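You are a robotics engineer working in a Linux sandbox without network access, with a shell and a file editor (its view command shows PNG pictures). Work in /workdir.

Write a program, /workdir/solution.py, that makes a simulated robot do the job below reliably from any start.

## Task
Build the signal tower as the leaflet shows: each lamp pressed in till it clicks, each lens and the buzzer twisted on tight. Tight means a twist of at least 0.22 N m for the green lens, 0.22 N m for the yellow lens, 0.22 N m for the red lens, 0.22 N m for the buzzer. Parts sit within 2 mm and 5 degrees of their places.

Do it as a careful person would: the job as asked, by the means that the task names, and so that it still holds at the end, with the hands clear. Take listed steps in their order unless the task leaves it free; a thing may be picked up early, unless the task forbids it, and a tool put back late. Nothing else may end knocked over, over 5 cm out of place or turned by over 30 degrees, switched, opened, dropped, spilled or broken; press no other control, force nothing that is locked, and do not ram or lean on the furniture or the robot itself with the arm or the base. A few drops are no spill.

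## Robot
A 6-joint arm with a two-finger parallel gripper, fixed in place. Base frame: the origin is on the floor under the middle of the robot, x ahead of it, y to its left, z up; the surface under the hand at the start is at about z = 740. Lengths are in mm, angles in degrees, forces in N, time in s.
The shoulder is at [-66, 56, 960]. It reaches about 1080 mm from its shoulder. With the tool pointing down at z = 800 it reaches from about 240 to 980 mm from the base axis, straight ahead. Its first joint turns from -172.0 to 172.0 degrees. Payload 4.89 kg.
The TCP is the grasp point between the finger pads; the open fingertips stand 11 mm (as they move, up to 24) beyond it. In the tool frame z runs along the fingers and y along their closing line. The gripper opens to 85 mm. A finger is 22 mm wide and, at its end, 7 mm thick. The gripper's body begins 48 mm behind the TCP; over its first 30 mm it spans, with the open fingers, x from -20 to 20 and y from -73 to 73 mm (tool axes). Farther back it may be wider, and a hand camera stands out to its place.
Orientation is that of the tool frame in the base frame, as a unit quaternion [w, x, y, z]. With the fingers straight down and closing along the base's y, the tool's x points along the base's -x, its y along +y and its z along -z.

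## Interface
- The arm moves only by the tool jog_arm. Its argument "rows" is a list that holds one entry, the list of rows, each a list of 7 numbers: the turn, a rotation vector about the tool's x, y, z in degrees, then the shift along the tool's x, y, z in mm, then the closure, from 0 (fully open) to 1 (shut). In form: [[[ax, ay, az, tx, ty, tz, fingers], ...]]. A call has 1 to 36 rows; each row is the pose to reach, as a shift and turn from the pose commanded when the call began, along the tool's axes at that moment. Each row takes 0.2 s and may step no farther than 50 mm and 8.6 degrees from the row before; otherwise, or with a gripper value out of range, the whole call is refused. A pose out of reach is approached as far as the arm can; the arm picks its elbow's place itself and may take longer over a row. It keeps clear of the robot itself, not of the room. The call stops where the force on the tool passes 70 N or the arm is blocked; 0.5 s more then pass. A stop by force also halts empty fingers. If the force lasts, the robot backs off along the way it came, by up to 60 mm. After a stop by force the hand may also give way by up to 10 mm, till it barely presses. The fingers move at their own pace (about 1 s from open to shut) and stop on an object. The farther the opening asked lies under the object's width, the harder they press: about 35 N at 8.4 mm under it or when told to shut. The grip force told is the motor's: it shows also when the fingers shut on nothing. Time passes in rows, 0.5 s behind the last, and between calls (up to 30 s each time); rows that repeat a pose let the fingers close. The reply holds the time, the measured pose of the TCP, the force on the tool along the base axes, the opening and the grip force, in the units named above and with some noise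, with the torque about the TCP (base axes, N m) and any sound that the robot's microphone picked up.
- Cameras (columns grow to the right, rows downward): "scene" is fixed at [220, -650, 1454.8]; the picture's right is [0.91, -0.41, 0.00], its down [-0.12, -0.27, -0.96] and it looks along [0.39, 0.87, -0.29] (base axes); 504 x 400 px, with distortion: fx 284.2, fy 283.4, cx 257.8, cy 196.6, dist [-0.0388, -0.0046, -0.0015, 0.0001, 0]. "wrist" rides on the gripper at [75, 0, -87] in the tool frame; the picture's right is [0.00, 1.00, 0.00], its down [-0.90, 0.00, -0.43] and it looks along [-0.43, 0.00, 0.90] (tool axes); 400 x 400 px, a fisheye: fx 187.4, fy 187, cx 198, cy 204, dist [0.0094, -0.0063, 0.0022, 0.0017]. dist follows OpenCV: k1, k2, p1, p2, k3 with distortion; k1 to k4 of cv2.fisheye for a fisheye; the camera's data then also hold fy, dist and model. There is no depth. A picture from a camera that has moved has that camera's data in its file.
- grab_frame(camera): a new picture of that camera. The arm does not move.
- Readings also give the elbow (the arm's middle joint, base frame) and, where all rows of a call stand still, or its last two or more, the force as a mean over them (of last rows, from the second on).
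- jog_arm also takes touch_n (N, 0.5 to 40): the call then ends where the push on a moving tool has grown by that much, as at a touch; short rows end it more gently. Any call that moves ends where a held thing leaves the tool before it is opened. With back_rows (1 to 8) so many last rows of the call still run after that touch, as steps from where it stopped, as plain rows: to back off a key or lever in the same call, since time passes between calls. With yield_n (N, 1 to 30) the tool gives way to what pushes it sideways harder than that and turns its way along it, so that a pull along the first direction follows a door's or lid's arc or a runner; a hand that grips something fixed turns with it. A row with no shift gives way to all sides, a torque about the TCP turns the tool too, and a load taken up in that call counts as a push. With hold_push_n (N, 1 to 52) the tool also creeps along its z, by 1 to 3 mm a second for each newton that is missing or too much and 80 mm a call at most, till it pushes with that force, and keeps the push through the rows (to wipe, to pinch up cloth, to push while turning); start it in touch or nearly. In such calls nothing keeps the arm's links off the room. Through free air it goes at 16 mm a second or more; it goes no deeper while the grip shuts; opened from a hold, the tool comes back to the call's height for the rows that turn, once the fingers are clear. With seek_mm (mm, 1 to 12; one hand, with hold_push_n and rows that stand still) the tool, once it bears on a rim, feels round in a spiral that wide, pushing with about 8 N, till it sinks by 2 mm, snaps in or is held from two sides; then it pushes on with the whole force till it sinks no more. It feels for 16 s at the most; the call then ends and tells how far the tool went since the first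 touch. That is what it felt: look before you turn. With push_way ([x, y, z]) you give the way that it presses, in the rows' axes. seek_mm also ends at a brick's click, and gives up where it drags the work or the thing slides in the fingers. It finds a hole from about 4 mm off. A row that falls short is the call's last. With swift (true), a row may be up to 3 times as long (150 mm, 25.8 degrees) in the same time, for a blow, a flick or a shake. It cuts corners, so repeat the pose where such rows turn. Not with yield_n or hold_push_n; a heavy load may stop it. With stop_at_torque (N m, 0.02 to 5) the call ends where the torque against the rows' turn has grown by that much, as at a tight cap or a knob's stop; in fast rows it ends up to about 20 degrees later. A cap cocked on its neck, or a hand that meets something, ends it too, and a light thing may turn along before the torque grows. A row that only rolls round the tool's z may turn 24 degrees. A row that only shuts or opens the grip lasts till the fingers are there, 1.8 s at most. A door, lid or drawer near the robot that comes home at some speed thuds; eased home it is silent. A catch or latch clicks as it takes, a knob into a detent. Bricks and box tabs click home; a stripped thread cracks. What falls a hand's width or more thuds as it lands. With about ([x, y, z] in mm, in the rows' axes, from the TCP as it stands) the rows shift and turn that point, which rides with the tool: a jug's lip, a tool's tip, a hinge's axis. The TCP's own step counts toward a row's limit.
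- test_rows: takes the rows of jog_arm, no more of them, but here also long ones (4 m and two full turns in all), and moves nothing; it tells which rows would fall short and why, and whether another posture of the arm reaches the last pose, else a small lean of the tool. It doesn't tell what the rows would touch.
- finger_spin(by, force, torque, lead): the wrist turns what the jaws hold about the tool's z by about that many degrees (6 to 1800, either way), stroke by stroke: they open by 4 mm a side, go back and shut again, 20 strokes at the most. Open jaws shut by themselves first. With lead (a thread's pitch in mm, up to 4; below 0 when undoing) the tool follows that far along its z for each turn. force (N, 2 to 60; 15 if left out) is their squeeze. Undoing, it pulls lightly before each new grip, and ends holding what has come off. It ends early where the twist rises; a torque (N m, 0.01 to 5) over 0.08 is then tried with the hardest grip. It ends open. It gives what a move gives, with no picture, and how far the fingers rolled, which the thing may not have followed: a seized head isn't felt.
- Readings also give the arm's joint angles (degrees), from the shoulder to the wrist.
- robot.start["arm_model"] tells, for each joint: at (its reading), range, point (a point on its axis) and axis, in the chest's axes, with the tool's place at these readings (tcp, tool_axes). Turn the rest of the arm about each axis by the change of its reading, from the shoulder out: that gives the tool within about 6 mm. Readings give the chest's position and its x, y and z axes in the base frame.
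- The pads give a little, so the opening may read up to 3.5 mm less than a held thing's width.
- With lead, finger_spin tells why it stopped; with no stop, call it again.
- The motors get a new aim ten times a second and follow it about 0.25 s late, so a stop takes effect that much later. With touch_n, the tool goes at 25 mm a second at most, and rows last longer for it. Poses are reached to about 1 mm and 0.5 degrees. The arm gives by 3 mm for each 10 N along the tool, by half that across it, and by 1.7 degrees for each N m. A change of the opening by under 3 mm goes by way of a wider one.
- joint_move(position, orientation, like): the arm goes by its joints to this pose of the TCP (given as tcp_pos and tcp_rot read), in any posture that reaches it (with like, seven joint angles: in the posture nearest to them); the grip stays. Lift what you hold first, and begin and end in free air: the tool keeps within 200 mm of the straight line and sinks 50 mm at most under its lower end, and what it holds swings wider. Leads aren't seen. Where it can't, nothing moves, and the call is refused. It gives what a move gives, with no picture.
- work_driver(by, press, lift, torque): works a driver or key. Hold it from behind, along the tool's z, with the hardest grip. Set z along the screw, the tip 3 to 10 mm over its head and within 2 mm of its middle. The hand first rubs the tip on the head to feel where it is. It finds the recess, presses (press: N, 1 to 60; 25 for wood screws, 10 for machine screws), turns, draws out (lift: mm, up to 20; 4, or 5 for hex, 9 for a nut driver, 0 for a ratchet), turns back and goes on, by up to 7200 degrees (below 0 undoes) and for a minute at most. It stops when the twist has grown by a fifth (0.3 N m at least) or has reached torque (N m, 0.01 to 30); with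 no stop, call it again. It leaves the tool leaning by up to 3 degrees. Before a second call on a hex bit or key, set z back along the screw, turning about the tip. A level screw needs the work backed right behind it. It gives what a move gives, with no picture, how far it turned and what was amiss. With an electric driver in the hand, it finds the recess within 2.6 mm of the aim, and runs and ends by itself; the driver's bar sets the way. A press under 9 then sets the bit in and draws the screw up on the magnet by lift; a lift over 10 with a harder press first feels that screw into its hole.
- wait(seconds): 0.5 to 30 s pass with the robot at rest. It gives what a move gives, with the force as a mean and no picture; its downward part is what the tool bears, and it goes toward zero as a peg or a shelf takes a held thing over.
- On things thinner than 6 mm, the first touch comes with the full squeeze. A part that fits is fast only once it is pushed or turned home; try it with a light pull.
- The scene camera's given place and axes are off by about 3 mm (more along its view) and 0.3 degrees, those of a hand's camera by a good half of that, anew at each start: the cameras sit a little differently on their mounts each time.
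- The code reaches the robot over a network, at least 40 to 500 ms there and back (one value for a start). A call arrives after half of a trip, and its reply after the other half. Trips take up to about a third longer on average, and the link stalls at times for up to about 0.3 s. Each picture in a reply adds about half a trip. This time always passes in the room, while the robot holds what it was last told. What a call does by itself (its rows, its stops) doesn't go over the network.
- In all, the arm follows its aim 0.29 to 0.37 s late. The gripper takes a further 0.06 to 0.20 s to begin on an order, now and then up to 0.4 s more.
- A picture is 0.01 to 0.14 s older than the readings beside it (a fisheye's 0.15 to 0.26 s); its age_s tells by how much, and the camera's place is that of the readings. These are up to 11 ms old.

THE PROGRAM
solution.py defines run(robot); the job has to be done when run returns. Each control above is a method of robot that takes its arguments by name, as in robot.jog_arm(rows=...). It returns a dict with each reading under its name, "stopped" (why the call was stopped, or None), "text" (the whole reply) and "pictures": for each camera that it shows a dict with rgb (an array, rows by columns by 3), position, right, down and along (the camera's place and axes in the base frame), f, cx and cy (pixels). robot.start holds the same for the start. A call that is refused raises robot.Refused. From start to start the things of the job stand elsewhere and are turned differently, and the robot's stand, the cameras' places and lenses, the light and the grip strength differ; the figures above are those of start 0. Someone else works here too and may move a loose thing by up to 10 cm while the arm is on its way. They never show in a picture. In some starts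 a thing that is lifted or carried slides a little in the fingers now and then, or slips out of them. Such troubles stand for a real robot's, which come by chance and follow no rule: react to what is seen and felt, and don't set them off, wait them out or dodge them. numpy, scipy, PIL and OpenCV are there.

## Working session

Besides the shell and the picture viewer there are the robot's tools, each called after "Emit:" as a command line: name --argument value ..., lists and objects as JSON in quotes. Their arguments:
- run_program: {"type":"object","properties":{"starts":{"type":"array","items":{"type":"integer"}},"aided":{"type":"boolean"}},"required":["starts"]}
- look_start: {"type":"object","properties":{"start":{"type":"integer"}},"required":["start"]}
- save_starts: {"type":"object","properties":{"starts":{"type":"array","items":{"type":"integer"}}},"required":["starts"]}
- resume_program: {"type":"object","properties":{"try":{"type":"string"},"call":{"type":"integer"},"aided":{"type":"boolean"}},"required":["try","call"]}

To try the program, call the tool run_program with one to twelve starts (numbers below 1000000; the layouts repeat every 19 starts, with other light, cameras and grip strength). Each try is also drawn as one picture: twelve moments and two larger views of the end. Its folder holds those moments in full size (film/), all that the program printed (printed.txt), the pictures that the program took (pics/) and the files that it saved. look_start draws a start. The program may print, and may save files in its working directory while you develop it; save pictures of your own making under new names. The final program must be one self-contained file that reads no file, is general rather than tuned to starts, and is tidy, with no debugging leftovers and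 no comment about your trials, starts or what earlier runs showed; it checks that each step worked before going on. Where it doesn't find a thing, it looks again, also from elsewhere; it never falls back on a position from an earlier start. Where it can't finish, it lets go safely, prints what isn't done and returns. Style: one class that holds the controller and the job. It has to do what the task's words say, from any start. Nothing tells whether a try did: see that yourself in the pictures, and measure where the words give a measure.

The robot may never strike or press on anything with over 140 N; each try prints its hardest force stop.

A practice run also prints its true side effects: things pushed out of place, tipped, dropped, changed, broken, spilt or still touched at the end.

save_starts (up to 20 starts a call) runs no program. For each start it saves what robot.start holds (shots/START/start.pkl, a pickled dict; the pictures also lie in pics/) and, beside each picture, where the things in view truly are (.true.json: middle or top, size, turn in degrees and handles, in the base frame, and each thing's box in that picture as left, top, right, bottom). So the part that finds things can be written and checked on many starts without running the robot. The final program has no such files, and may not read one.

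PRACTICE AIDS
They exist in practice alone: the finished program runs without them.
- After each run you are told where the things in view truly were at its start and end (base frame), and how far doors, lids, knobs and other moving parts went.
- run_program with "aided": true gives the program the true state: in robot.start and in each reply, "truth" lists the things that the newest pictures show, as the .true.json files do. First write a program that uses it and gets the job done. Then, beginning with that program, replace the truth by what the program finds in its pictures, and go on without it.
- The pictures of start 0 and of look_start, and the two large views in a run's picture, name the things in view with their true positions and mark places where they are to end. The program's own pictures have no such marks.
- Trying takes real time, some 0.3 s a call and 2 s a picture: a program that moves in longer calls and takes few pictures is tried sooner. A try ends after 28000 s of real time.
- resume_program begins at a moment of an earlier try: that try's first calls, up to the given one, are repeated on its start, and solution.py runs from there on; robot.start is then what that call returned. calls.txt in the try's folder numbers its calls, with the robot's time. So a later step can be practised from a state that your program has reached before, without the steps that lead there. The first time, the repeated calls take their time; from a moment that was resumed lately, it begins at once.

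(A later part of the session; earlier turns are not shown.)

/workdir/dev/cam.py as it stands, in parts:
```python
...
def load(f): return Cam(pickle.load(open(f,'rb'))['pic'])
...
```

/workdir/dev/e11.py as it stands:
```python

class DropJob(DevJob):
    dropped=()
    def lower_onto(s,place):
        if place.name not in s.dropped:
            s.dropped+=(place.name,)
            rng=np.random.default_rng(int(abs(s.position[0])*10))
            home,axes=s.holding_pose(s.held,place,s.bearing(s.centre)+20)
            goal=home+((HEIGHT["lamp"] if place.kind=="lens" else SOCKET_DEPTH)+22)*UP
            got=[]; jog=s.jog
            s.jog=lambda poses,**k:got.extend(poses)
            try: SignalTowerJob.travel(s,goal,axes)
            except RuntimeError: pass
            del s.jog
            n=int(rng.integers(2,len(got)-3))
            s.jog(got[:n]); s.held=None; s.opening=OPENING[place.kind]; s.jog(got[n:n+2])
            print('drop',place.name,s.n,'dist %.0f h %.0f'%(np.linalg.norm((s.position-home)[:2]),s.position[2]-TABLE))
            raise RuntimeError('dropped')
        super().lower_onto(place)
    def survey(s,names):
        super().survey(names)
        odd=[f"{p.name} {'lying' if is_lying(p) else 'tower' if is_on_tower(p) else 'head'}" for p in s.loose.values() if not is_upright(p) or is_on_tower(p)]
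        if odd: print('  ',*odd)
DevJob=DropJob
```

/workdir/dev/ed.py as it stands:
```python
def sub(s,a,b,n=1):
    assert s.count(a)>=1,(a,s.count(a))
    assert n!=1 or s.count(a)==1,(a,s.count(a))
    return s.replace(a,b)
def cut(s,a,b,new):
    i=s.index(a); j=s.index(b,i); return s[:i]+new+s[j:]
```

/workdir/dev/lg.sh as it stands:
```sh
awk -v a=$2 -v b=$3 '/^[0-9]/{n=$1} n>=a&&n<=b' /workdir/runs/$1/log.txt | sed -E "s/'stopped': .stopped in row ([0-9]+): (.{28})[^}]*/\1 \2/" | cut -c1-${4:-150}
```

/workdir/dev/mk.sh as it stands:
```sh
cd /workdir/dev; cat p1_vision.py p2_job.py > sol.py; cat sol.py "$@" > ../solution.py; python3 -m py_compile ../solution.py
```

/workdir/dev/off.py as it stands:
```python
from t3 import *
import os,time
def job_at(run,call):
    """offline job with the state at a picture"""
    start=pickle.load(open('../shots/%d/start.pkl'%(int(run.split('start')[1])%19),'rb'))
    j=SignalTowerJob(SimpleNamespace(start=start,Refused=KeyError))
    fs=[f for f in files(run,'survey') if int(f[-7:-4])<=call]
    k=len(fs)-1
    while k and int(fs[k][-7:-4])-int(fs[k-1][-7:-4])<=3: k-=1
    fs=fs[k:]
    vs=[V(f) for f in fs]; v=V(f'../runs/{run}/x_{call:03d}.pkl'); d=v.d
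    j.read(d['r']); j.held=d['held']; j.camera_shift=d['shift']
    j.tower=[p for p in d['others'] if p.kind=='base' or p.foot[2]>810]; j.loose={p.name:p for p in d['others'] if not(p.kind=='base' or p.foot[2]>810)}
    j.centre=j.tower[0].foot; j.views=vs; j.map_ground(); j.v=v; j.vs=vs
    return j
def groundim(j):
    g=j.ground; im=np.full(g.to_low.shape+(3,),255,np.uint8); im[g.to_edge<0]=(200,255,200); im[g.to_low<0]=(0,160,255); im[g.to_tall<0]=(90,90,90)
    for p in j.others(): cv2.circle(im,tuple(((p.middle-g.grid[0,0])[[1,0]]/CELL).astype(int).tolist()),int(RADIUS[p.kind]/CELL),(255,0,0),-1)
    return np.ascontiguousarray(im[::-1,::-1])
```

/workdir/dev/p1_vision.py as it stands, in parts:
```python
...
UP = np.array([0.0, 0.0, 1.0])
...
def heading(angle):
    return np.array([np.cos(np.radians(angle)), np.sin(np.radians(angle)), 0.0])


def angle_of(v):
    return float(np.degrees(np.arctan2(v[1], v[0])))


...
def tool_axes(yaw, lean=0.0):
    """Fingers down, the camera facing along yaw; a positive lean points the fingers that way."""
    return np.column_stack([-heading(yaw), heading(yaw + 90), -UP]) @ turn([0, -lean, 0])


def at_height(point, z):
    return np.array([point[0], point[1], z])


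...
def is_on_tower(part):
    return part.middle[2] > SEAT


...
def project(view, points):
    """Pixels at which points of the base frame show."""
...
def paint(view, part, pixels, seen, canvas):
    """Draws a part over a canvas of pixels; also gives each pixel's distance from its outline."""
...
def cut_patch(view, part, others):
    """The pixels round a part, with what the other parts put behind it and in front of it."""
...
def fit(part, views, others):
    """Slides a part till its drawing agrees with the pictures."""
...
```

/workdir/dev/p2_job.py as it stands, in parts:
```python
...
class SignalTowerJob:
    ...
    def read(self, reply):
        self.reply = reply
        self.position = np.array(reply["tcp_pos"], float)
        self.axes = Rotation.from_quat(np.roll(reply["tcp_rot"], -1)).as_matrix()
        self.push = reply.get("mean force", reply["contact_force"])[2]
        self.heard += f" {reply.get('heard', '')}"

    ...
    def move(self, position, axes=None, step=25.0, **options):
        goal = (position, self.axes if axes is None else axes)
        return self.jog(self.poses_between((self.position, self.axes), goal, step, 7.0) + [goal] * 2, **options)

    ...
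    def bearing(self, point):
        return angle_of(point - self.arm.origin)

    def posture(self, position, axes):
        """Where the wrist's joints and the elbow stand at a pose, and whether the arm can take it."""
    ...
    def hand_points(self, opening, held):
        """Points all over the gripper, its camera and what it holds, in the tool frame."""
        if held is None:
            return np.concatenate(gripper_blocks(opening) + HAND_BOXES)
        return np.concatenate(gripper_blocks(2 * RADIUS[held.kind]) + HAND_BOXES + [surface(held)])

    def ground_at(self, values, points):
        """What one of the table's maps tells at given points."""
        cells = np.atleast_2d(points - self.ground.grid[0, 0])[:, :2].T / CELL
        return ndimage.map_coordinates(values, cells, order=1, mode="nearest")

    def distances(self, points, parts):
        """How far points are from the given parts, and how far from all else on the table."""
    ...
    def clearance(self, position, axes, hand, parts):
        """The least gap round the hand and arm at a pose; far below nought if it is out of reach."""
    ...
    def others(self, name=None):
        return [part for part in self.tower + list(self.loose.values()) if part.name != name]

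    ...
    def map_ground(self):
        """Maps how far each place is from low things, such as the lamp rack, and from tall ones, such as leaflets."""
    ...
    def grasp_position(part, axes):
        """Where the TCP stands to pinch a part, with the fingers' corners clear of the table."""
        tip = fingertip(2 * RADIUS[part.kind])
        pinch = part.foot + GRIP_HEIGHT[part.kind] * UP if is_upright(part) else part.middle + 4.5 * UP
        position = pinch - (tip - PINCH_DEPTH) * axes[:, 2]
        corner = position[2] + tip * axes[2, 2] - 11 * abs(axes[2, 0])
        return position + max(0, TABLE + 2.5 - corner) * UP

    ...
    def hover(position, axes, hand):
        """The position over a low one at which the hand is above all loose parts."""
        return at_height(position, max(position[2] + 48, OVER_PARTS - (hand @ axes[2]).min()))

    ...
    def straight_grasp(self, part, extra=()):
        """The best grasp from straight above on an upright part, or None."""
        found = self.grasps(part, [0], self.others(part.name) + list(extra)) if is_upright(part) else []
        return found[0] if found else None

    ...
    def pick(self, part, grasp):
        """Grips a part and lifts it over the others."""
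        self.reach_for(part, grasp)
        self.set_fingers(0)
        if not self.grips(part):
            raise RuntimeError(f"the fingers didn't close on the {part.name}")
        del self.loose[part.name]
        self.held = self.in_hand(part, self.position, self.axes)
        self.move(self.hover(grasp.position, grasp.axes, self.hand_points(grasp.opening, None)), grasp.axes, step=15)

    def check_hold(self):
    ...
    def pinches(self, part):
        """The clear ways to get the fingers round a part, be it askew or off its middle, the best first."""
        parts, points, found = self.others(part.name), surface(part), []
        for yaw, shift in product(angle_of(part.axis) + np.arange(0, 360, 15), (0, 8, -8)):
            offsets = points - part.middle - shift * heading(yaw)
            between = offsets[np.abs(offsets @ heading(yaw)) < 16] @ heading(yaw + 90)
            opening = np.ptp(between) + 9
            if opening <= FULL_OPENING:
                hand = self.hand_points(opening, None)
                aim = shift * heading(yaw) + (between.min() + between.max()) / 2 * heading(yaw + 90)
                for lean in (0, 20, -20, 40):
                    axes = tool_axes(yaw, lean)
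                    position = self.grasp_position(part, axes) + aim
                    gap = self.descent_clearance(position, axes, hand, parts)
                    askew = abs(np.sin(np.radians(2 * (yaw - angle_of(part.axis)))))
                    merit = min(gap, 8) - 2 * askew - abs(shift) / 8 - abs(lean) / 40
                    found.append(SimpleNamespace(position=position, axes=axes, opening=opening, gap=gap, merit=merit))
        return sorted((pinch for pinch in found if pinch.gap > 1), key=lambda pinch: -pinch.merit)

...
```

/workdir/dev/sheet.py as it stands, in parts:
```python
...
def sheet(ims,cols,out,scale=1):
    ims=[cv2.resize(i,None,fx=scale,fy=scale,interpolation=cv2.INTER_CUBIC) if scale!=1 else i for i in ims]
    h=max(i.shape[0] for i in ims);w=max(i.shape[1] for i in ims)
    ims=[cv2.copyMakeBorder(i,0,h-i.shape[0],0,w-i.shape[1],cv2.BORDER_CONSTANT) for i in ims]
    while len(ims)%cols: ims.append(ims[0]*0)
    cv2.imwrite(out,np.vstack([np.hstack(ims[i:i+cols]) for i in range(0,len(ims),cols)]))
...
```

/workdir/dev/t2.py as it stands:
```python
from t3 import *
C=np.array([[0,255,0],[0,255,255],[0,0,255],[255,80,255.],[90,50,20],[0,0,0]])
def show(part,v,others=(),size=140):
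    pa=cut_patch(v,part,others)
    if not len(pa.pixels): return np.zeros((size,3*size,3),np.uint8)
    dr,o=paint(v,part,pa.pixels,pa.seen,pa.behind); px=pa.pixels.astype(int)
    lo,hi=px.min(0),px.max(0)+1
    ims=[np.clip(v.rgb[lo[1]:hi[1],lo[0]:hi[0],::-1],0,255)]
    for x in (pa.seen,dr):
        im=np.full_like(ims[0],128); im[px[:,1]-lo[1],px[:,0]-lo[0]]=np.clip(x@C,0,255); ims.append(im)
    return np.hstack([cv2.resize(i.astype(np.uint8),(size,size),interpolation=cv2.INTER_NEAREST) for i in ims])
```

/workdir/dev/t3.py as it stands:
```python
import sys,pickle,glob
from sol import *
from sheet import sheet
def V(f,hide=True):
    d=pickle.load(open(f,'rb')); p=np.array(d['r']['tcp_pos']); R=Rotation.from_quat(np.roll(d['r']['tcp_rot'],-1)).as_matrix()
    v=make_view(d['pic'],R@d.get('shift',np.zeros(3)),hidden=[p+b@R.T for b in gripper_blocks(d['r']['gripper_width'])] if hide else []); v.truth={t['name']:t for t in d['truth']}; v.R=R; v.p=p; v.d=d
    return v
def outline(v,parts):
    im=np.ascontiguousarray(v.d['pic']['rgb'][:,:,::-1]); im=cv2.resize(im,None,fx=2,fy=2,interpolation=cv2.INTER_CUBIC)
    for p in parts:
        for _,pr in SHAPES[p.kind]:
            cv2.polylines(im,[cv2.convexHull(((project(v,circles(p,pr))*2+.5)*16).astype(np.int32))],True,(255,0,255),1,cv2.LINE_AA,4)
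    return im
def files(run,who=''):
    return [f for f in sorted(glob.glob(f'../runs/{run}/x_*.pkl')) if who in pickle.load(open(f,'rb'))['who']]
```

```bash
cd /workdir/dev && cat > /tmp/a.py <<'E'
import sys; sys.path.insert(0,'/workdir/dev')
from off import *
for c in (173,178,481):
    j=job_at('022_start18',c); print(c,j.clearance(j.position,j.axes,j.hand_points(j.reply['gripper_width'],None),[]))
for f in files('022_start18'):
    d=pickle.load(open(f,'rb')); n=int(f[-7:-4])
    for t in d['truth']:
        if t['name']=='signal tower leaflet' and (160<n<186 or 440<n<484): print(n,t['centre'][0],end=' | ')
print()
for d in sorted(glob.glob('../runs/020*')+glob.glob('../runs/019*')):
    run=os.path.basename(d); f=files(run,'look_down')[0]; j=job_at(run,int(f[-7:-4]))
    T={}
    for v in j.vs: T.update(v.truth)
    t=T['signal tower leaflet']; n=heading(t['turn']+90) if 'turn' in t else None
    print(run,round(angle_of(j.ground.backward)),{k:x for k,x in t.items() if k in('turn','size','yaw','turn_deg')}, [p.name for p in j.loose.values() if not j.straight_grasp(p)])
E
python3 /tmp/a.py
```

```text
173 19.889490633097658
178 11.106823568548705
481 -21.40979329114611
167 837.0 | 169 837.0 | 171 837.0 | 173 837.0 | 175 837.0 | 178 837.0 | 184 846.0 | 444 846.0 | 446 846.0 | 448 846.0 | 450 846.0 | 452 846.0 | 454 846.0 | 458 846.0 | 464 846.0 | 466 846.0 | 468 846.0 | 475 846.0 | 477 846.0 | 479 846.0 | 481 856.0 | 483 856.0 | 
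019_start3 88 {'size': [420.0, 193.0, 265.0], 'yaw': -1.0} []
019_start7 0 {'size': [420.0, 193.0, 265.0], 'yaw': -90.0} []
019_start9 0 {'size': [420.0, 193.0, 265.0], 'yaw': -90.0} ['green lamp', 'yellow lens']
020_start10 0 {'size': [420.0, 193.0, 265.0], 'yaw': -90.0} []
020_start11 0 {'size': [420.0, 193.0, 265.0], 'yaw': -89.0} []
020_start12 134 {'size': [420.0, 193.0, 265.0], 'yaw': 44.0} ['green lens', 'red lens']
020_start13 2 {'size': [420.0, 193.0, 265.0], 'yaw': -89.0} ['green lamp']
020_start14 -48 {'size': [420.0, 193.0, 265.0], 'yaw': -138.0} []
020_start16 5 {'size': [420.0, 193.0, 265.0], 'yaw': -85.0} []
020_start17 -1 {'size': [420.0, 193.0, 265.0], 'yaw': -91.0} []
020_start18 2 {'size': [420.0, 193.0, 265.0], 'yaw': -87.0} []
```

```bash
cd /workdir/dev && cat > /tmp/a.py <<'E'
import sys; sys.path.insert(0,'/workdir/dev')
from off import *
j=job_at('022_start18',178); j.views.append(V('../runs/022_start18/x_173.pkl')); j.map_ground()
v=V('../runs/022_start18/x_184.pkl'); hand=j.hand_points(41,None)
t=j.v.truth['signal tower leaflet']; print(t, v.truth['signal tower leaflet'])
n=heading(t['yaw']+90); c=np.array(t['centre'])
def true_gap(P): return ((-96.5+ (P[:,2]-740)*96.5/265-(P-c)@n))
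for p,R in [(j.v.p,j.v.R),(v.p,v.R),(np.array([703.1,633,828]),tool_axes(100))]:
    q=j.posture(p,R); P=p+hand@R.T; g=true_gap(P); print(round(j.clearance(p,R,hand,[]),1),g.min().round(1),hand[g.argmin()],true_gap(np.array(q.wrist)).round(),np.array(q.wrist)[:,2].round())
print(j.ground_at(j.ground.to_tall,c-96.5*n+np.arange(-200,201,25)[:,None]*np.cross(UP,n)).round())
E
python3 /tmp/a.py; ls ../runs/022_start18/film | head -20
```

```text
{'name': 'signal tower leaflet', 'centre': [837.0, 514.0, 873.0], 'size': [420.0, 193.0, 265.0], 'yaw': -87.0, 'tilt': 0, 'foot_top_z': [740.0, 1005.0]} {'name': 'signal tower leaflet', 'centre': [846.0, 516.0, 873.0], 'size': [420.0, 193.0, 265.0], 'yaw': -89.0, 'tilt': 0, 'foot_top_z': [740.0, 1005.0]}
11.1 9.7 [-56.  20. -79.] [149. 214. 126.] [1009. 1009. 1008.]
28.7 25.0 [-19.         -54.5        -17.87514172] [166. 240. 157.] [1069. 1069. 1069.]
18.5 13.1 [ 19.         -54.5        -17.87514172] [162. 235. 151.] [1070. 1070. 1070.]
[ -8. -10.  -9. -10.  -9.  -8.  -7.  -8.  -7.  -8.   1.  -6.  -8.  -6.
  -8.  -7.  -6.]
00_0s.png
01_58s.png
02_115s.png
03_173s.png
04_244s.png
05_345s.png
06_552s.png
07_762s.png
08_942s.png
09_1110s.png
10_1367s.png
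11_1528s.png
```

```bash
cd /workdir/dev && cat > /tmp/a.py <<'E'
import sys; sys.path.insert(0,'/workdir/dev')
from off import *
ims=[]
for f in ('020_start13/x_006','020_start13/x_008','020_start13/x_018'):
    v=V('../runs/'+f+'.pkl'); t=v.truth['signal tower leaflet']; n=heading(t['yaw']+90); a=np.cross(UP,n); c=at_height(t['centre'],740)
    im=outline(v,[])
    for top,col in ((0,(0,0,255)),(36,(0,200,0))):
        K=[c-96.5*n-210*a,c-96.5*n+210*a,c+top*n+265*UP+210*a,c+top*n+265*UP-210*a]
        P=np.concatenate([np.linspace(K[i],K[(i+1)%4],20) for i in range(4)])
        cv2.polylines(im,[(project(v,P)*2).astype(np.int32)],True,col,1)
    ims.append(im[230:730,0:500])
sheet(ims,3,'../view/a.png')
E
python3 /tmp/a.py
```

```text
Traceback (most recent call last):
  File "/tmp/a.py", line 5, in <module>
    v=V('../runs/'+f+'.pkl'); t=v.truth['signal tower leaflet']; n=heading(t['yaw']+90); a=np.cross(UP,n); c=at_height(t['centre'],740)
                                ~~~~~~~^^^^^^^^^^^^^^^^^^^^^^^^
KeyError: 'signal tower leaflet'
```

View /workdir/view/a.png

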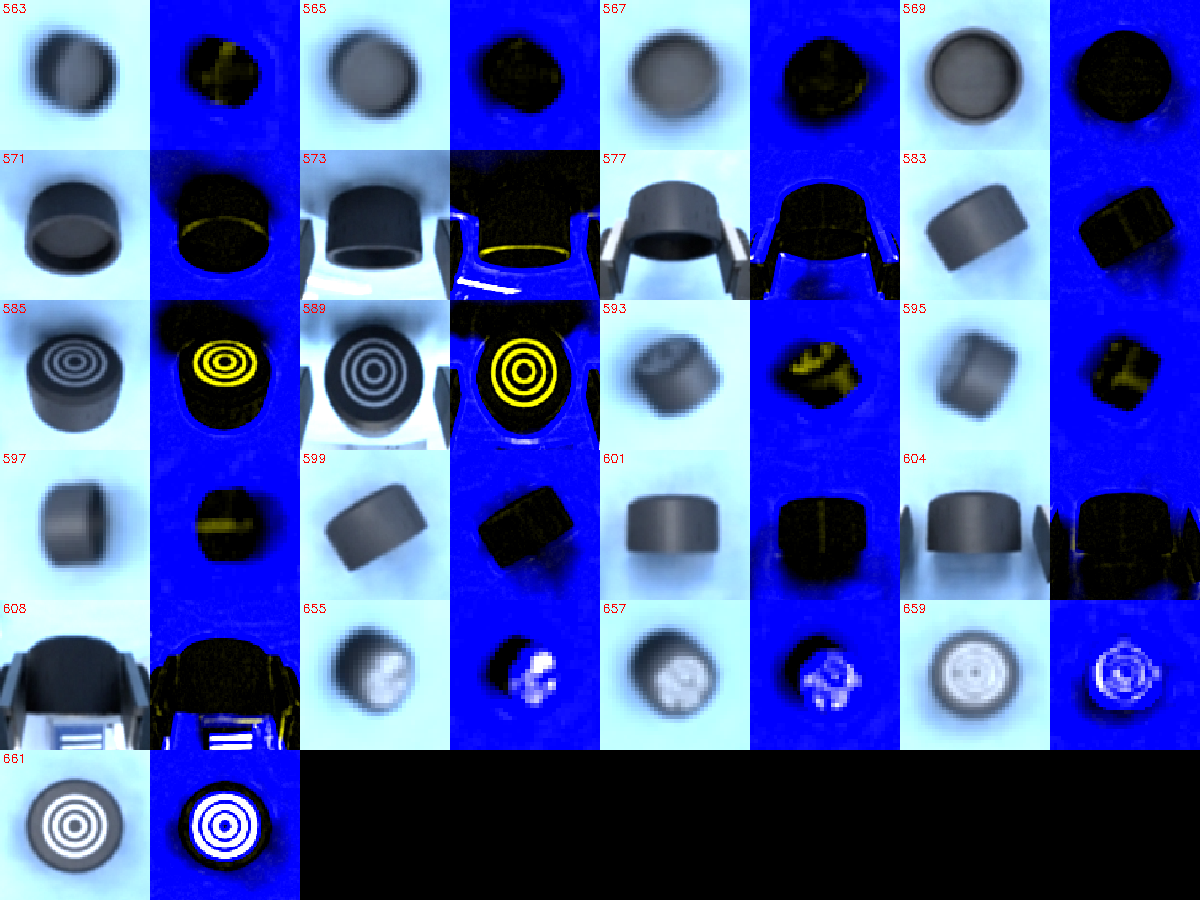

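```bash
cd /workdir/dev && sed -i "s/t=v.truth\['signal tower leaflet'\]/t=dict(yaw=-89,centre=[896,471,873])/" /tmp/a.py && python3 /tmp/a.py
```

```text
(no output)
```

View /workdir/view/a.png

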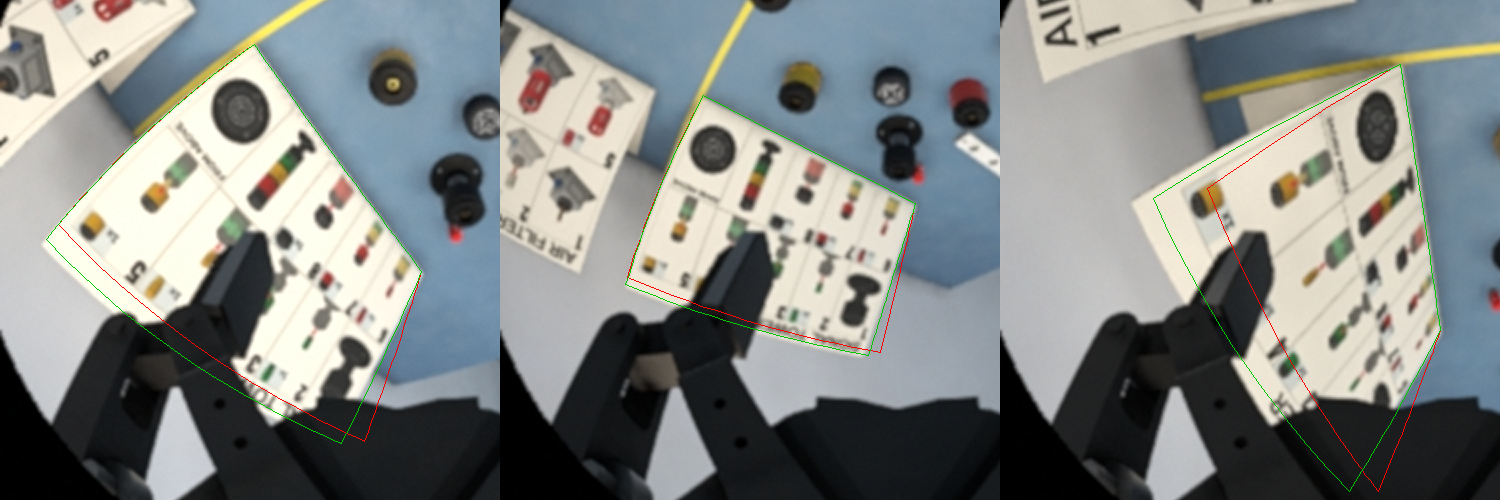

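```bash
cd /workdir/dev && python3 - <<'E'
from ed import *
s=open('p2_job.py').read()
s=sub(s,"min(gap, 8) - 2 * askew","min(gap, 8) - 5 * askew")
s=sub(s,'''        """Grips a part and lifts it over the others."""''','''        """Grips a part and, unless it sits on the tower, lifts it over the others."""''')
s=sub(s,'''        self.move(self.hover(grasp.position, grasp.axes, self.hand_points(grasp.opening, None)), grasp.axes, step=15)
''','''        if not is_on_tower(part):
            self.move(self.hover(grasp.position, grasp.axes, self.hand_points(grasp.opening, None)), step=15)
''')
open('p2_job.py','w').write(s)
s=open('e11.py').read()
s=sub(s,"            raise RuntimeError('dropped')","            raise RuntimeError('')")
open('e11.py','w').write(s)
E
sh mk.sh p3_dev.py e11.py
```

```text
(no output)
```

Emit:
run_program --starts '[17,10,11,12]' --aided true

```text
start 17: the program ran to its end; ended at 823 s after 335 calls; force stops 0; side effects: none; picture: runs/023_start17/film.png
truly, at the start (base frame, mm): green lamp middle [631.0, -319.0, 758.0], turned 148.0 degrees; green lens middle [663.0, -246.0, 769.0], turned -171.0 degrees; yellow lamp middle [569.0, -206.0, 758.0], turned -139.0 degrees; yellow lens middle [474.0, -17.0, 769.0], turned -37.0 degrees; red lamp middle [602.0, 100.0, 758.0], turned 49.0 degrees; red lens middle [445.0, 111.0, 769.0], turned -33.0 degrees; buzzer middle [548.0, -291.0, 754.0], turned 177.0 degrees; signal tower leaflet middle [838.0, -199.0, 873.0], turned -91.0 degrees
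truly, at the end (base frame, mm): green lens middle [628.0, -115.0, 844.0], turned -167.0 degrees; yellow lens middle [628.0, -115.0, 892.0], turned -71.0 degrees; red lamp middle [628.0, -115.0, 931.0], turned 50.0 degrees; red lens middle [445.0, 111.0, 769.0], turned -33.0 degrees; buzzer middle [548.0, -291.0, 754.0], turned 177.0 degrees; signal tower leaflet middle [838.0, -199.0, 873.0], turned -91.0 degrees
drop green lamp 35 dist 119 h 131
Setback: .
  @ 35
   green lamp lying
drop green lens 98 dist 1 h 178
Setback: .
  @ 98
   green lens lying
drop yellow lamp 164 dist 73 h 195
Setback: .
  @ 164
drop yellow lens 202 dist 68 h 215
Setback: .
  @ 202
drop red lamp 264 dist 1 h 244
Setback: .
  @ 264
   red lamp tower
Setback: the red lamp isn't where it should be.
  @ 274
   red lamp tower
Setback: the red lamp isn't where it should be.
  @ 284
   red lamp tower
Setback: the red lamp isn't where it should be.
  @ 294
   red lamp tower
Setback: the red lamp isn't where it should be.
  @ 304
   red lamp tower
Setback: the red lamp isn't where it should be.
  @ 314
   red lamp tower
Setback: the red lamp isn't where it should be.
  @ 324
   red lamp tower
Setback: the red lamp isn't where it should be.
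Not done: red lamp, red lens, buzzer
cpu 74

start 10: the program ran to its end; ended at 674 s after 313 calls; force stops 0; side effects: none; picture: runs/023_start10/film.png
truly, at the start (base frame, mm): green lamp middle [687.0, 325.0, 758.0], turned 69.0 degrees; green lens middle [535.0, 341.0, 769.0], turned -100.0 degrees; yellow lamp middle [634.0, 543.0, 758.0], turned 59.0 degrees; yellow lens middle [518.0, 452.0, 769.0], turned -110.0 degrees; red lamp middle [735.0, 337.0, 758.0], turned -165.0 degrees; red lens middle [710.0, 187.0, 769.0], turned 26.0 degrees; buzzer middle [467.0, 208.0, 754.0], turned 44.0 degrees
truly, at the end (base frame, mm): green lens middle [628.0, 385.0, 844.0], turned -134.0 degrees; yellow lamp middle [896.0, 663.0, 749.0], turned 46.0 degrees; yellow lens middle [518.0, 452.0, 769.0], turned -110.0 degrees; red lamp middle [735.0, 337.0, 758.0], turned -165.0 degrees; red lens middle [710.0, 187.0, 769.0], turned 26.0 degrees; buzzer middle [467.0, 208.0, 754.0], turned 44.0 degrees; signal tower leaflet middle [887.0, 385.0, 873.0], turned -90.0 degrees
drop green lamp 28 dist 11 h 147
Setback: .
  @ 28
   green lamp lying
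drop green lens 82 dist 20 h 174
Setback: .
  @ 82
drop yellow lamp 149 dist 113 h 168
Setback: .
  @ 149
   yellow lamp lying
Setback: there is no way to grasp the yellow lamp.
  @ 180
   yellow lamp lying
Setback: there is no way to grasp the yellow lamp.
  @ 202
   yellow lamp lying
Setback: there is no way to grasp the yellow lamp.
  @ 224
   yellow lamp lying
Setback: there is no way to grasp the yellow lamp.
  @ 246
   yellow lamp lying
Setback: there is no way to grasp the yellow lamp.
  @ 268
   yellow lamp lying
Setback: there is no way to grasp the yellow lamp.
  @ 290
   yellow lamp lying
Setback: there is no way to grasp the yellow lamp.
Not done: yellow lamp, yellow lens, red lamp, red lens, buzzer
cpu 78

start 11: the program ran to its end; ended at 647 s after 267 calls; force stops 0; side effects: none; picture: runs/023_start11/film.png
truly, at the start (base frame, mm): green lamp middle [712.0, 313.0, 758.0], turned 179.0 degrees; green lens middle [524.0, 564.0, 769.0], turned 80.0 degrees; yellow lamp middle [702.0, 609.0, 758.0], turned -82.0 degrees; yellow lens middle [709.0, 530.0, 769.0], turned 106.0 degrees; red lamp middle [534.0, 395.0, 758.0], turned -105.0 degrees; red lens middle [590.0, 280.0, 769.0], turned 94.0 degrees; buzzer middle [598.0, 430.0, 754.0], turned -4.0 degrees
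truly, at the end (base frame, mm): green lens middle [684.0, 424.0, 846.0], turned 65.0 degrees; yellow lamp middle [702.0, 609.0, 758.0], turned -82.0 degrees; yellow lens middle [709.0, 530.0, 769.0], turned 106.0 degrees; red lamp middle [534.0, 395.0, 758.0], turned -105.0 degrees; red lens middle [590.0, 280.0, 769.0], turned 94.0 degrees; buzzer middle [687.0, 213.0, 754.0], turned 9.0 degrees; signal tower leaflet middle [925.0, 320.0, 873.0], turned -89.0 degrees
drop green lamp 42 dist 85 h 140
Setback: .
  @ 42
   green lamp lying
drop green lens 107 dist 1 h 176
Setback: .
  @ 107
   green lens tower
Setback: the fingers didn't close on the green lens.
  @ 134
   green lens tower
Setback: the fingers didn't close on the green lens.
  @ 161
   green lens tower
Setback: the fingers didn't close on the green lens.
  @ 182
   green lens tower
Setback: the fingers didn't close on the green lens.
  @ 203
   green lens tower
Setback: the fingers didn't close on the green lens.
  @ 224
   green lens tower
Setback: the fingers didn't close on the green lens.
  @ 245
   green lens tower
Setback: the fingers didn't close on the green lens.
Not done: green lens, yellow lamp, yellow lens, red lamp, red lens, buzzer
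cpu 92

start 12: the program ran to its end; ended at 1720 s after 657 calls; force stops 0; side effects: none; picture: runs/023_start12/film.png
truly, at the start (base frame, mm): green lamp middle [437.0, 560.0, 758.0], turned 89.0 degrees; green lens middle [574.0, 687.0, 769.0], turned 34.0 degrees; yellow lamp middle [281.0, 553.0, 758.0], turned 144.0 degrees; yellow lens middle [207.0, 620.0, 769.0], turned 95.0 degrees; red lamp middle [465.0, 656.0, 758.0], turned -151.0 degrees; red lens middle [520.0, 860.0, 769.0], turned 75.0 degrees; buzzer middle [329.0, 782.0, 754.0], turned 87.0 degrees
truly, at the end (base frame, mm): green lamp middle [668.0, 532.0, 759.0], turned 47.0 degrees; green lens middle [566.0, 634.0, 769.0], turned 32.0 degrees; yellow lamp middle [281.0, 553.0, 758.0], turned 144.0 degrees; yellow lens middle [207.0, 620.0, 769.0], turned 95.0 degrees; red lamp middle [465.0, 656.0, 758.0], turned -151.0 degrees; red lens middle [543.0, 515.0, 769.0], turned 80.0 degrees; buzzer middle [329.0, 782.0, 754.0], turned 87.0 degrees
drop green lamp 61 dist 1 h 149
Setback: .
  @ 61
   green lamp lying
Setback: the green lamp can't be brought to hand.
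  @ 148
Setback: the green lamp can't be brought to hand.
  @ 234
Setback: the green lamp can't be brought to hand.
  @ 319
Setback: the green lamp can't be brought to hand.
  @ 405
Setback: the green lamp can't be brought to hand.
  @ 487
Setback: the green lamp can't be brought to hand.
  @ 571
Setback: the green lamp can't be brought to hand.
Not done: green lamp, green lens, yellow lamp, yellow lens, red lamp, red lens, buzzer
cpu 139
```

```bash
cd /workdir/dev && sh lg.sh 023_start17 270 274 130; sh lg.sh 023_start11 124 135 130 | grep -vE "SURVEY (red|buzz|yel)|PIC"; sh lg.sh 023_start11 158 161 130 | grep -v PIC; sh lg.sh 023_start10 166 180 130 | grep -E "yellow lamp|look_down"; cat > /tmp/a.py <<'E'
import sys; sys.path.insert(0,'/workdir/dev')
from off import *
from t2 import show
ims=[]
def add(f,p=None):
    v=V(f); im=cv2.resize(outline(v,[p] if p else []),(400,400),interpolation=cv2.INTER_AREA)
    if p: im[-120:,:360]=show(p,v,[o for o in v.d['others'] if o.name!=p.name],120)
    ims.append(im)
for run,name,who in (('023_start17','red lamp','measure'),('023_start11','green lens','reach'),('023_start10','yellow lamp','measure'),('023_start12','green lamp','measure')):
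    f=files(run,who)[-2]; j=job_at(run,int(f[-7:-4])); p=j.loose[name]; add(f,p)
    if run in('023_start12','023_start10'):
        ims.append(cv2.resize(groundim(j),(400,400)))
        ax=tool_axes(j.bearing(p.middle)); print(p.middle,j.posture(j.grasp_position(p,ax),ax).slack, j.arm.origin, j.distances(p.middle[None],j.others(name)))
sheet(ims,3,'../view/a.png')
E
python3 /tmp/a.py
```

```text
270 t653 travel<view_from [672.5, 16.2, 1072.5] y-33.1 l8.1 F [0.0, 0.0, 0.2] M 0.01 w 85.1 0.0 
271 PIC view_from<survey 
  SURVEY red lens [444. 110. 766.] [0. 0. 1.] m 0.90 [-1.2 -0.7  0. ] 0
  SURVEY buzzer [ 546. -291.  754.] [0. 0. 1.] m 0.93 [-1.7 -0.5  0. ] 0
  SURVEY red lamp [ 626. -116.  936.] [0. 0. 1.] m 0.93 [-1.6 -1.2 -1.5] 0
272 t661 travel<look_down_on [700.0, -132.1, 1013.3] y-11.8 l0.0 F [0.2, -0.0, -0.1] M -0.02 w 36.0 0.1 
273 PIC look_down_on<measure 
  NOFIT red lamp [ 626.5 -116.6  935.5]  d 0.0 m 0.36 [-1.5 -1.6 -1.5] 0
274 t663 set_fingers<back_off [700.0, -132.1, 1013.3] y-11.8 l0.0 F [0.1, -0.0, 0.1] M -0.02 w 36.0 0.1 
125 t291 travel<view_from [566.5, 678.0, 1061.6] y-6.3 l0.2 F [-0.2, 0.3, 0.1] M 0.03 w 85.2 0.1 
  SURVEY green lens [687. 429. 841.] [0. 0. 1.] m 0.91 [-3.5 -3.6 -2. ] 14
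127 t298 travel<look_down_on [747.9, 472.8, 919.1] y34.3 l0.4 F [0.3, -0.1, -0.0] M -0.03 w 68.4 0.0 
  FIT green lens [693.3 430.1 841. ]  d 0.0 m 0.82 [ 3.3 -2.9 -2. ] 14
129 t301 travel<reach_for [693.5, 430.2, 906.9] y24.2 l0.3 F [-0.2, -0.4, -0.1] M 0.01 w 68.4 0.1 
  FIT green lens [690.  430.3 841. ]  d 3.3 m 0.72 [ 0.  -2.7 -2. ] 14
131 t305 reach_for<pick [692.6, 429.9, 859.4] y24.2 l0.3 F [-0.2, -0.1, 0.1] M 0.0 w 68.4 0.1 
  FIT green lens [690.4 430.9 841. ]  d 3.0 m 0.74 [ 0.4 -2.1 -2. ] 14
133 t307 set_fingers<pick [693.0, 430.6, 861.1] y24.2 l0.6 F [-0.4, 1.0, 2.7] M -0.01 w 53.1 38.6 
134 t310 set_fingers<back_off [693.1, 431.2, 862.3] y24.2 l0.8 F [-0.1, 0.2, 0.1] M 0.01 w 68.7 0.0 
135 t312 back_off [692.5, 430.4, 903.8] y24.3 l0.2 F [-0.0, -0.0, -0.0] M -0.01 w 68.7 0.0 
158 t372 reach_for<pick [691.7, 427.1, 857.8] y4.1 l0.1 F [0.1, 0.1, 0.1] M 0.0 w 68.5 0.1 
  FIT green lens [689.7 428.6 841. ]  d 2.5 m 0.74 [ 0.7 -1.4 -2. ] 14
160 t375 set_fingers<pick [692.0, 428.4, 860.1] y4.0 l0.3 F [0.5, 1.4, 2.7] M -0.07 w 52.3 39.2 
161 t378 set_fingers<back_off [692.0, 428.6, 861.2] y3.9 l0.8 F [0.1, 0.3, 0.2] M -0.02 w 67.4 0.1 
168 t331 travel<look_down_on [833.1, 668.4, 874.4] y40.6 l30.0 F [0.0, 0.2, 0.1] M 0.0 w 35.7 0.0 
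169 PIC look_down_on<measure 
  FIT yellow lamp [839.2 651.3 749. ] [-0.61  0.79  0.  ] d 0.2 m 0.93 [-1.2 -0.4  0. ] 90
  FIT yellow lamp [838.9 651.5 749. ] [-0.61  0.79  0.  ] d 0.3 m 0.93 [-1.5 -0.3  0. ] 90
  FIT yellow lamp [838.6 651.2 749. ] [-0.75  0.66  0.  ] d 0.5 m 0.88 [-0.9  0.2  0. ] 90
178 t351 travel<look_down_on [838.7, 663.8, 875.8] y40.4 l30.0 F [0.2, 0.1, 0.2] M 0.01 w 36.1 0.0 
179 PIC look_down_on<measure 
  FIT yellow lamp [890.1 667.  749. ] [-0.71  0.71  0.  ] d 0.0 m 0.92 [-1.7 -0.3  0. ] 90Traceback (most recent call last):
  File "/tmp/a.py", line 10, in <module>
    f=files(run,who)[-2]; j=job_at(run,int(f[-7:-4])); p=j.loose[name]; add(f,p)
                                                         ~~~~~~~^^^^^^
KeyError: 'red lamp'
```

View /workdir/view/a.png

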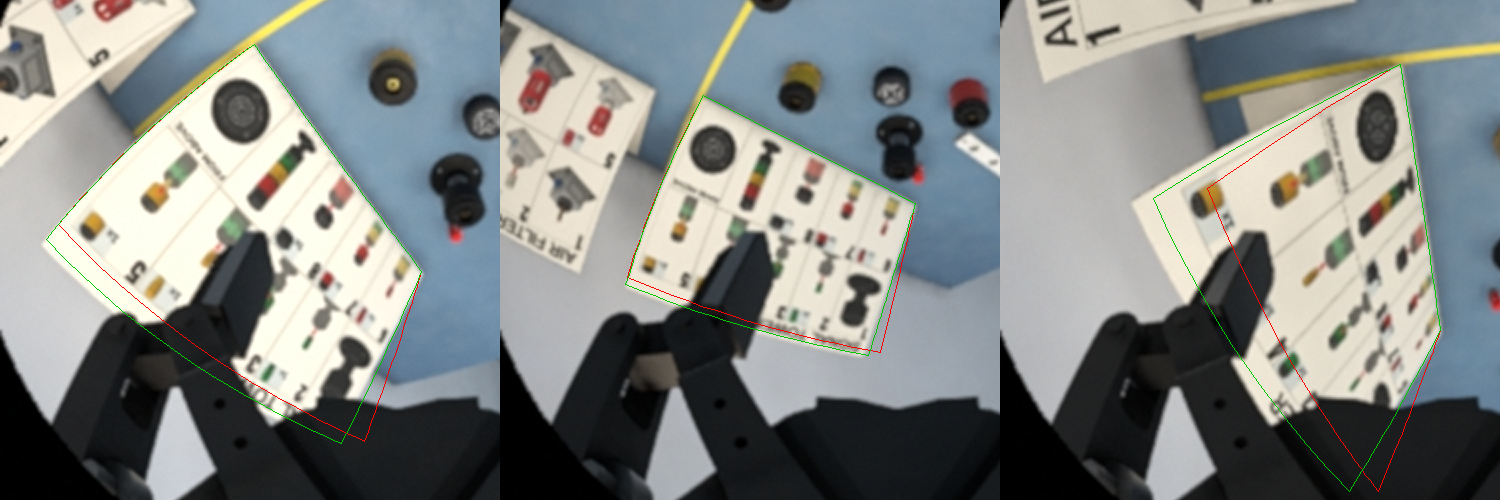

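```bash
cd /workdir/dev && sed -i "s/p=j.loose\[name\]/p=[o for o in j.others() if o.name==name][0]/" /tmp/a.py && python3 /tmp/a.py && sh lg.sh 023_start10 170 178 170 | grep -v PIC
```

```text
[888.55618499 665.47867183 749.        ] -138.63737414212062 [ 59.9   0.  959.9] (array([348.68080715]), array([57.85098619]))
[667.94374916 533.12523235 764.5       ] 116.72563352172278 [5.990e+01 1.120e-01 9.599e+02] (array([100.44070656]), array([89.67920564]))
170 t336 travel<reach_for [822.5, 652.9, 838.4] y-7.6 l40.1 F [0.1, -0.2, 0.0] M -0.01 w 38.6 0.1 
  FIT yellow lamp [838.9 651.5 749. ] [-0.61  0.79  0.  ] d 0.3 m 0.93 [-1.5 -0.3  0. ] 90
172 t340 reach_for<drag_clear [823.0, 651.8, 766.9] y-7.7 l39.9 F [-0.1, 0.2, -0.1] M 0.02 w 38.6 0.1 
  FIT yellow lamp [838.6 651.2 749. ] [-0.75  0.66  0.  ] d 0.5 m 0.88 [-0.9  0.2  0. ] 90
174 t342 set_fingers<drag_clear [822.6, 651.7, 768.5] y-7.7 l40.0 F [-0.5, -0.1, 1.6] M 0.0 w 16.0 21.5 
175 t343 drag_clear<fetch [814.9, 657.9, 767.1] y-7.6 l39.9 F [-1.0, -0.1, 0.2] M -0.02 w 0.0 17.4 {3 the held thing left the tool}
176 t345 set_fingers<let_go [815.8, 657.8, 766.3] y-7.6 l39.9 F [-0.2, -0.2, 0.1] M -0.02 w 38.8 0.1 
177 t347 let_go<drag_clear [814.4, 657.4, 825.4] y-7.6 l39.9 F [-0.1, -0.2, 0.0] M -0.02 w 38.8 0.1 
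178 t351 travel<look_down_on [838.7, 663.8, 875.8] y40.4 l30.0 F [0.2, 0.1, 0.2] M 0.01 w 36.1 0.0 
```

View /workdir/view/a.png

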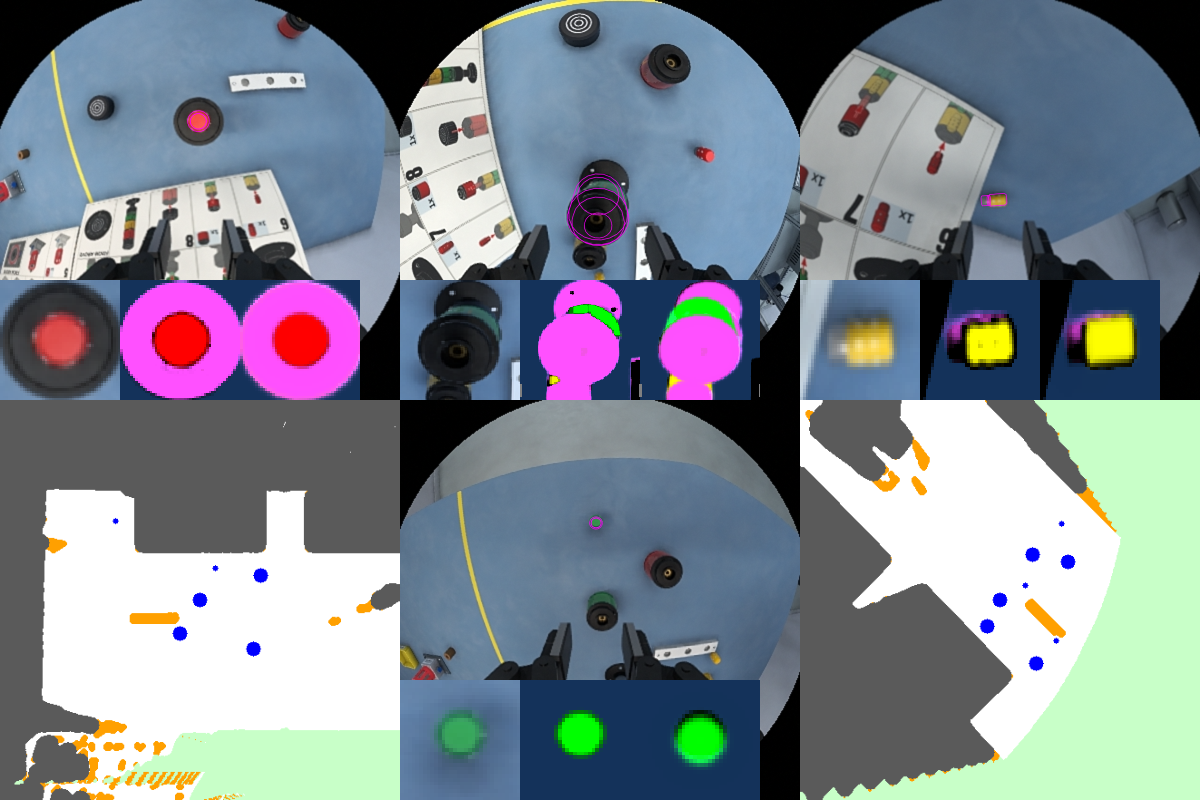

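```bash
cd /workdir/dev && sh lg.sh 023_start12 66 135 130 | grep -E "green lamp" | awk 'NR<=26'; cat > /tmp/a.py <<'E'
import sys; sys.path.insert(0,'/workdir/dev')
from off import *
from t2 import show
v=V('../runs/023_start17/x_273.pkl'); O=v.d['others']; p=[o for o in O if o.name=='red lamp'][0]; O=[o for o in O if o is not p]
q=fit(p,[v],O); print(q.match); pa=cut_patch(v,q,O); dr,out=paint(v,q,pa.pixels,pa.seen,pa.behind); print(((dr-pa.seen)[out<3]**2).sum(0),(out<0).sum())
bare=pa.behind.copy(); bare[:,4]=1; print(((paint(v,q,pa.pixels,bare,bare)[0]-bare)**2).sum(0))
E
python3 /tmp/a.py
```

```text
  SURVEY green lamp [469. 592. 749.] [-0.18  0.98  0.  ] m 0.92 [ 1.5 -0.3  0. ] 90
  FIT green lamp [469.  592.2 749. ] [-0.19  0.98  0.  ] d 0.0 m 0.95 [1.1 0.3 0. ] 90
  FIT green lamp [469.  592.2 749. ] [-0.18  0.98  0.  ] d 0.1 m 0.94 [1.1 0.3 0. ] 90
  FIT green lamp [469.2 591.3 749. ] [-0.17  0.99  0.  ] d 0.9 m 0.94 [ 1.2 -0.6  0. ] 90
  SETDOWN green lamp
80 PIC set_down<fetch HELD green lamp true-est [-0.1  0.  -0.2] tilt 90 est 90.1
  FIT green lamp [285.6 675.2 749. ] [ 0.94 -0.35  0.  ] d 0.0 m 0.97 [ 1.  -0.7  0. ] 90
  FIT green lamp [286.1 675.1 749. ] [ 0.94 -0.34  0.  ] d 0.5 m 0.97 [ 1.4 -0.8  0. ] 90
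  FIT green lamp [285.7 675.1 749. ] [ 0.94 -0.33  0.  ] d 0.1 m 0.96 [ 1.  -0.9  0. ] 90
  SETDOWN green lamp
96 PIC set_down<fetch HELD green lamp true-est [-1.8  0.7  0.7] tilt 2 est 0.2
  FIT green lamp [668.5 532.1 764.5]  d 0.0 m 0.96 [ 1.5 -0.9 -0.5] 0
  FIT green lamp [668.5 532.2 764.5]  d 0.1 m 0.91 [ 1.5 -0.8 -0.5] 0
  FIT green lamp [667.8 532.1 764.5]  d 0.7 m 0.92 [ 0.8 -0.9 -0.5] 0
  SETDOWN green lamp
114 PIC set_down<fetch HELD green lamp true-est [ 0.8  0.5 -0.5] tilt 0 est 0.1
  FIT green lamp [670.6 533.9 764.5]  d 0.0 m 0.96 [ 1.6 -0.1 -0.5] 0
  FIT green lamp [670.5 534.3 764.5]  d 0.5 m 0.92 [ 1.5  0.3 -0.5] 0
  FIT green lamp [670.  534.1 764.5]  d 0.6 m 0.92 [ 1.   0.1 -0.5] 0
  SETDOWN green lamp
129 PIC set_down<fetch HELD green lamp true-est [ 1.   0.1 -0.1] tilt 1 est 0.1
  FIT green lamp [670.  533.1 764.5]  d 0.0 m 0.95 [ 2.  -0.9 -0.5] 0
0.35843492
[0.         0.         0.89890474 6.702302   0.         0.        ] 359
[6.031948e-33 2.744475e-24 8.241221e+00 5.275766e+00 6.986810e-03
 0.000000e+00]
```

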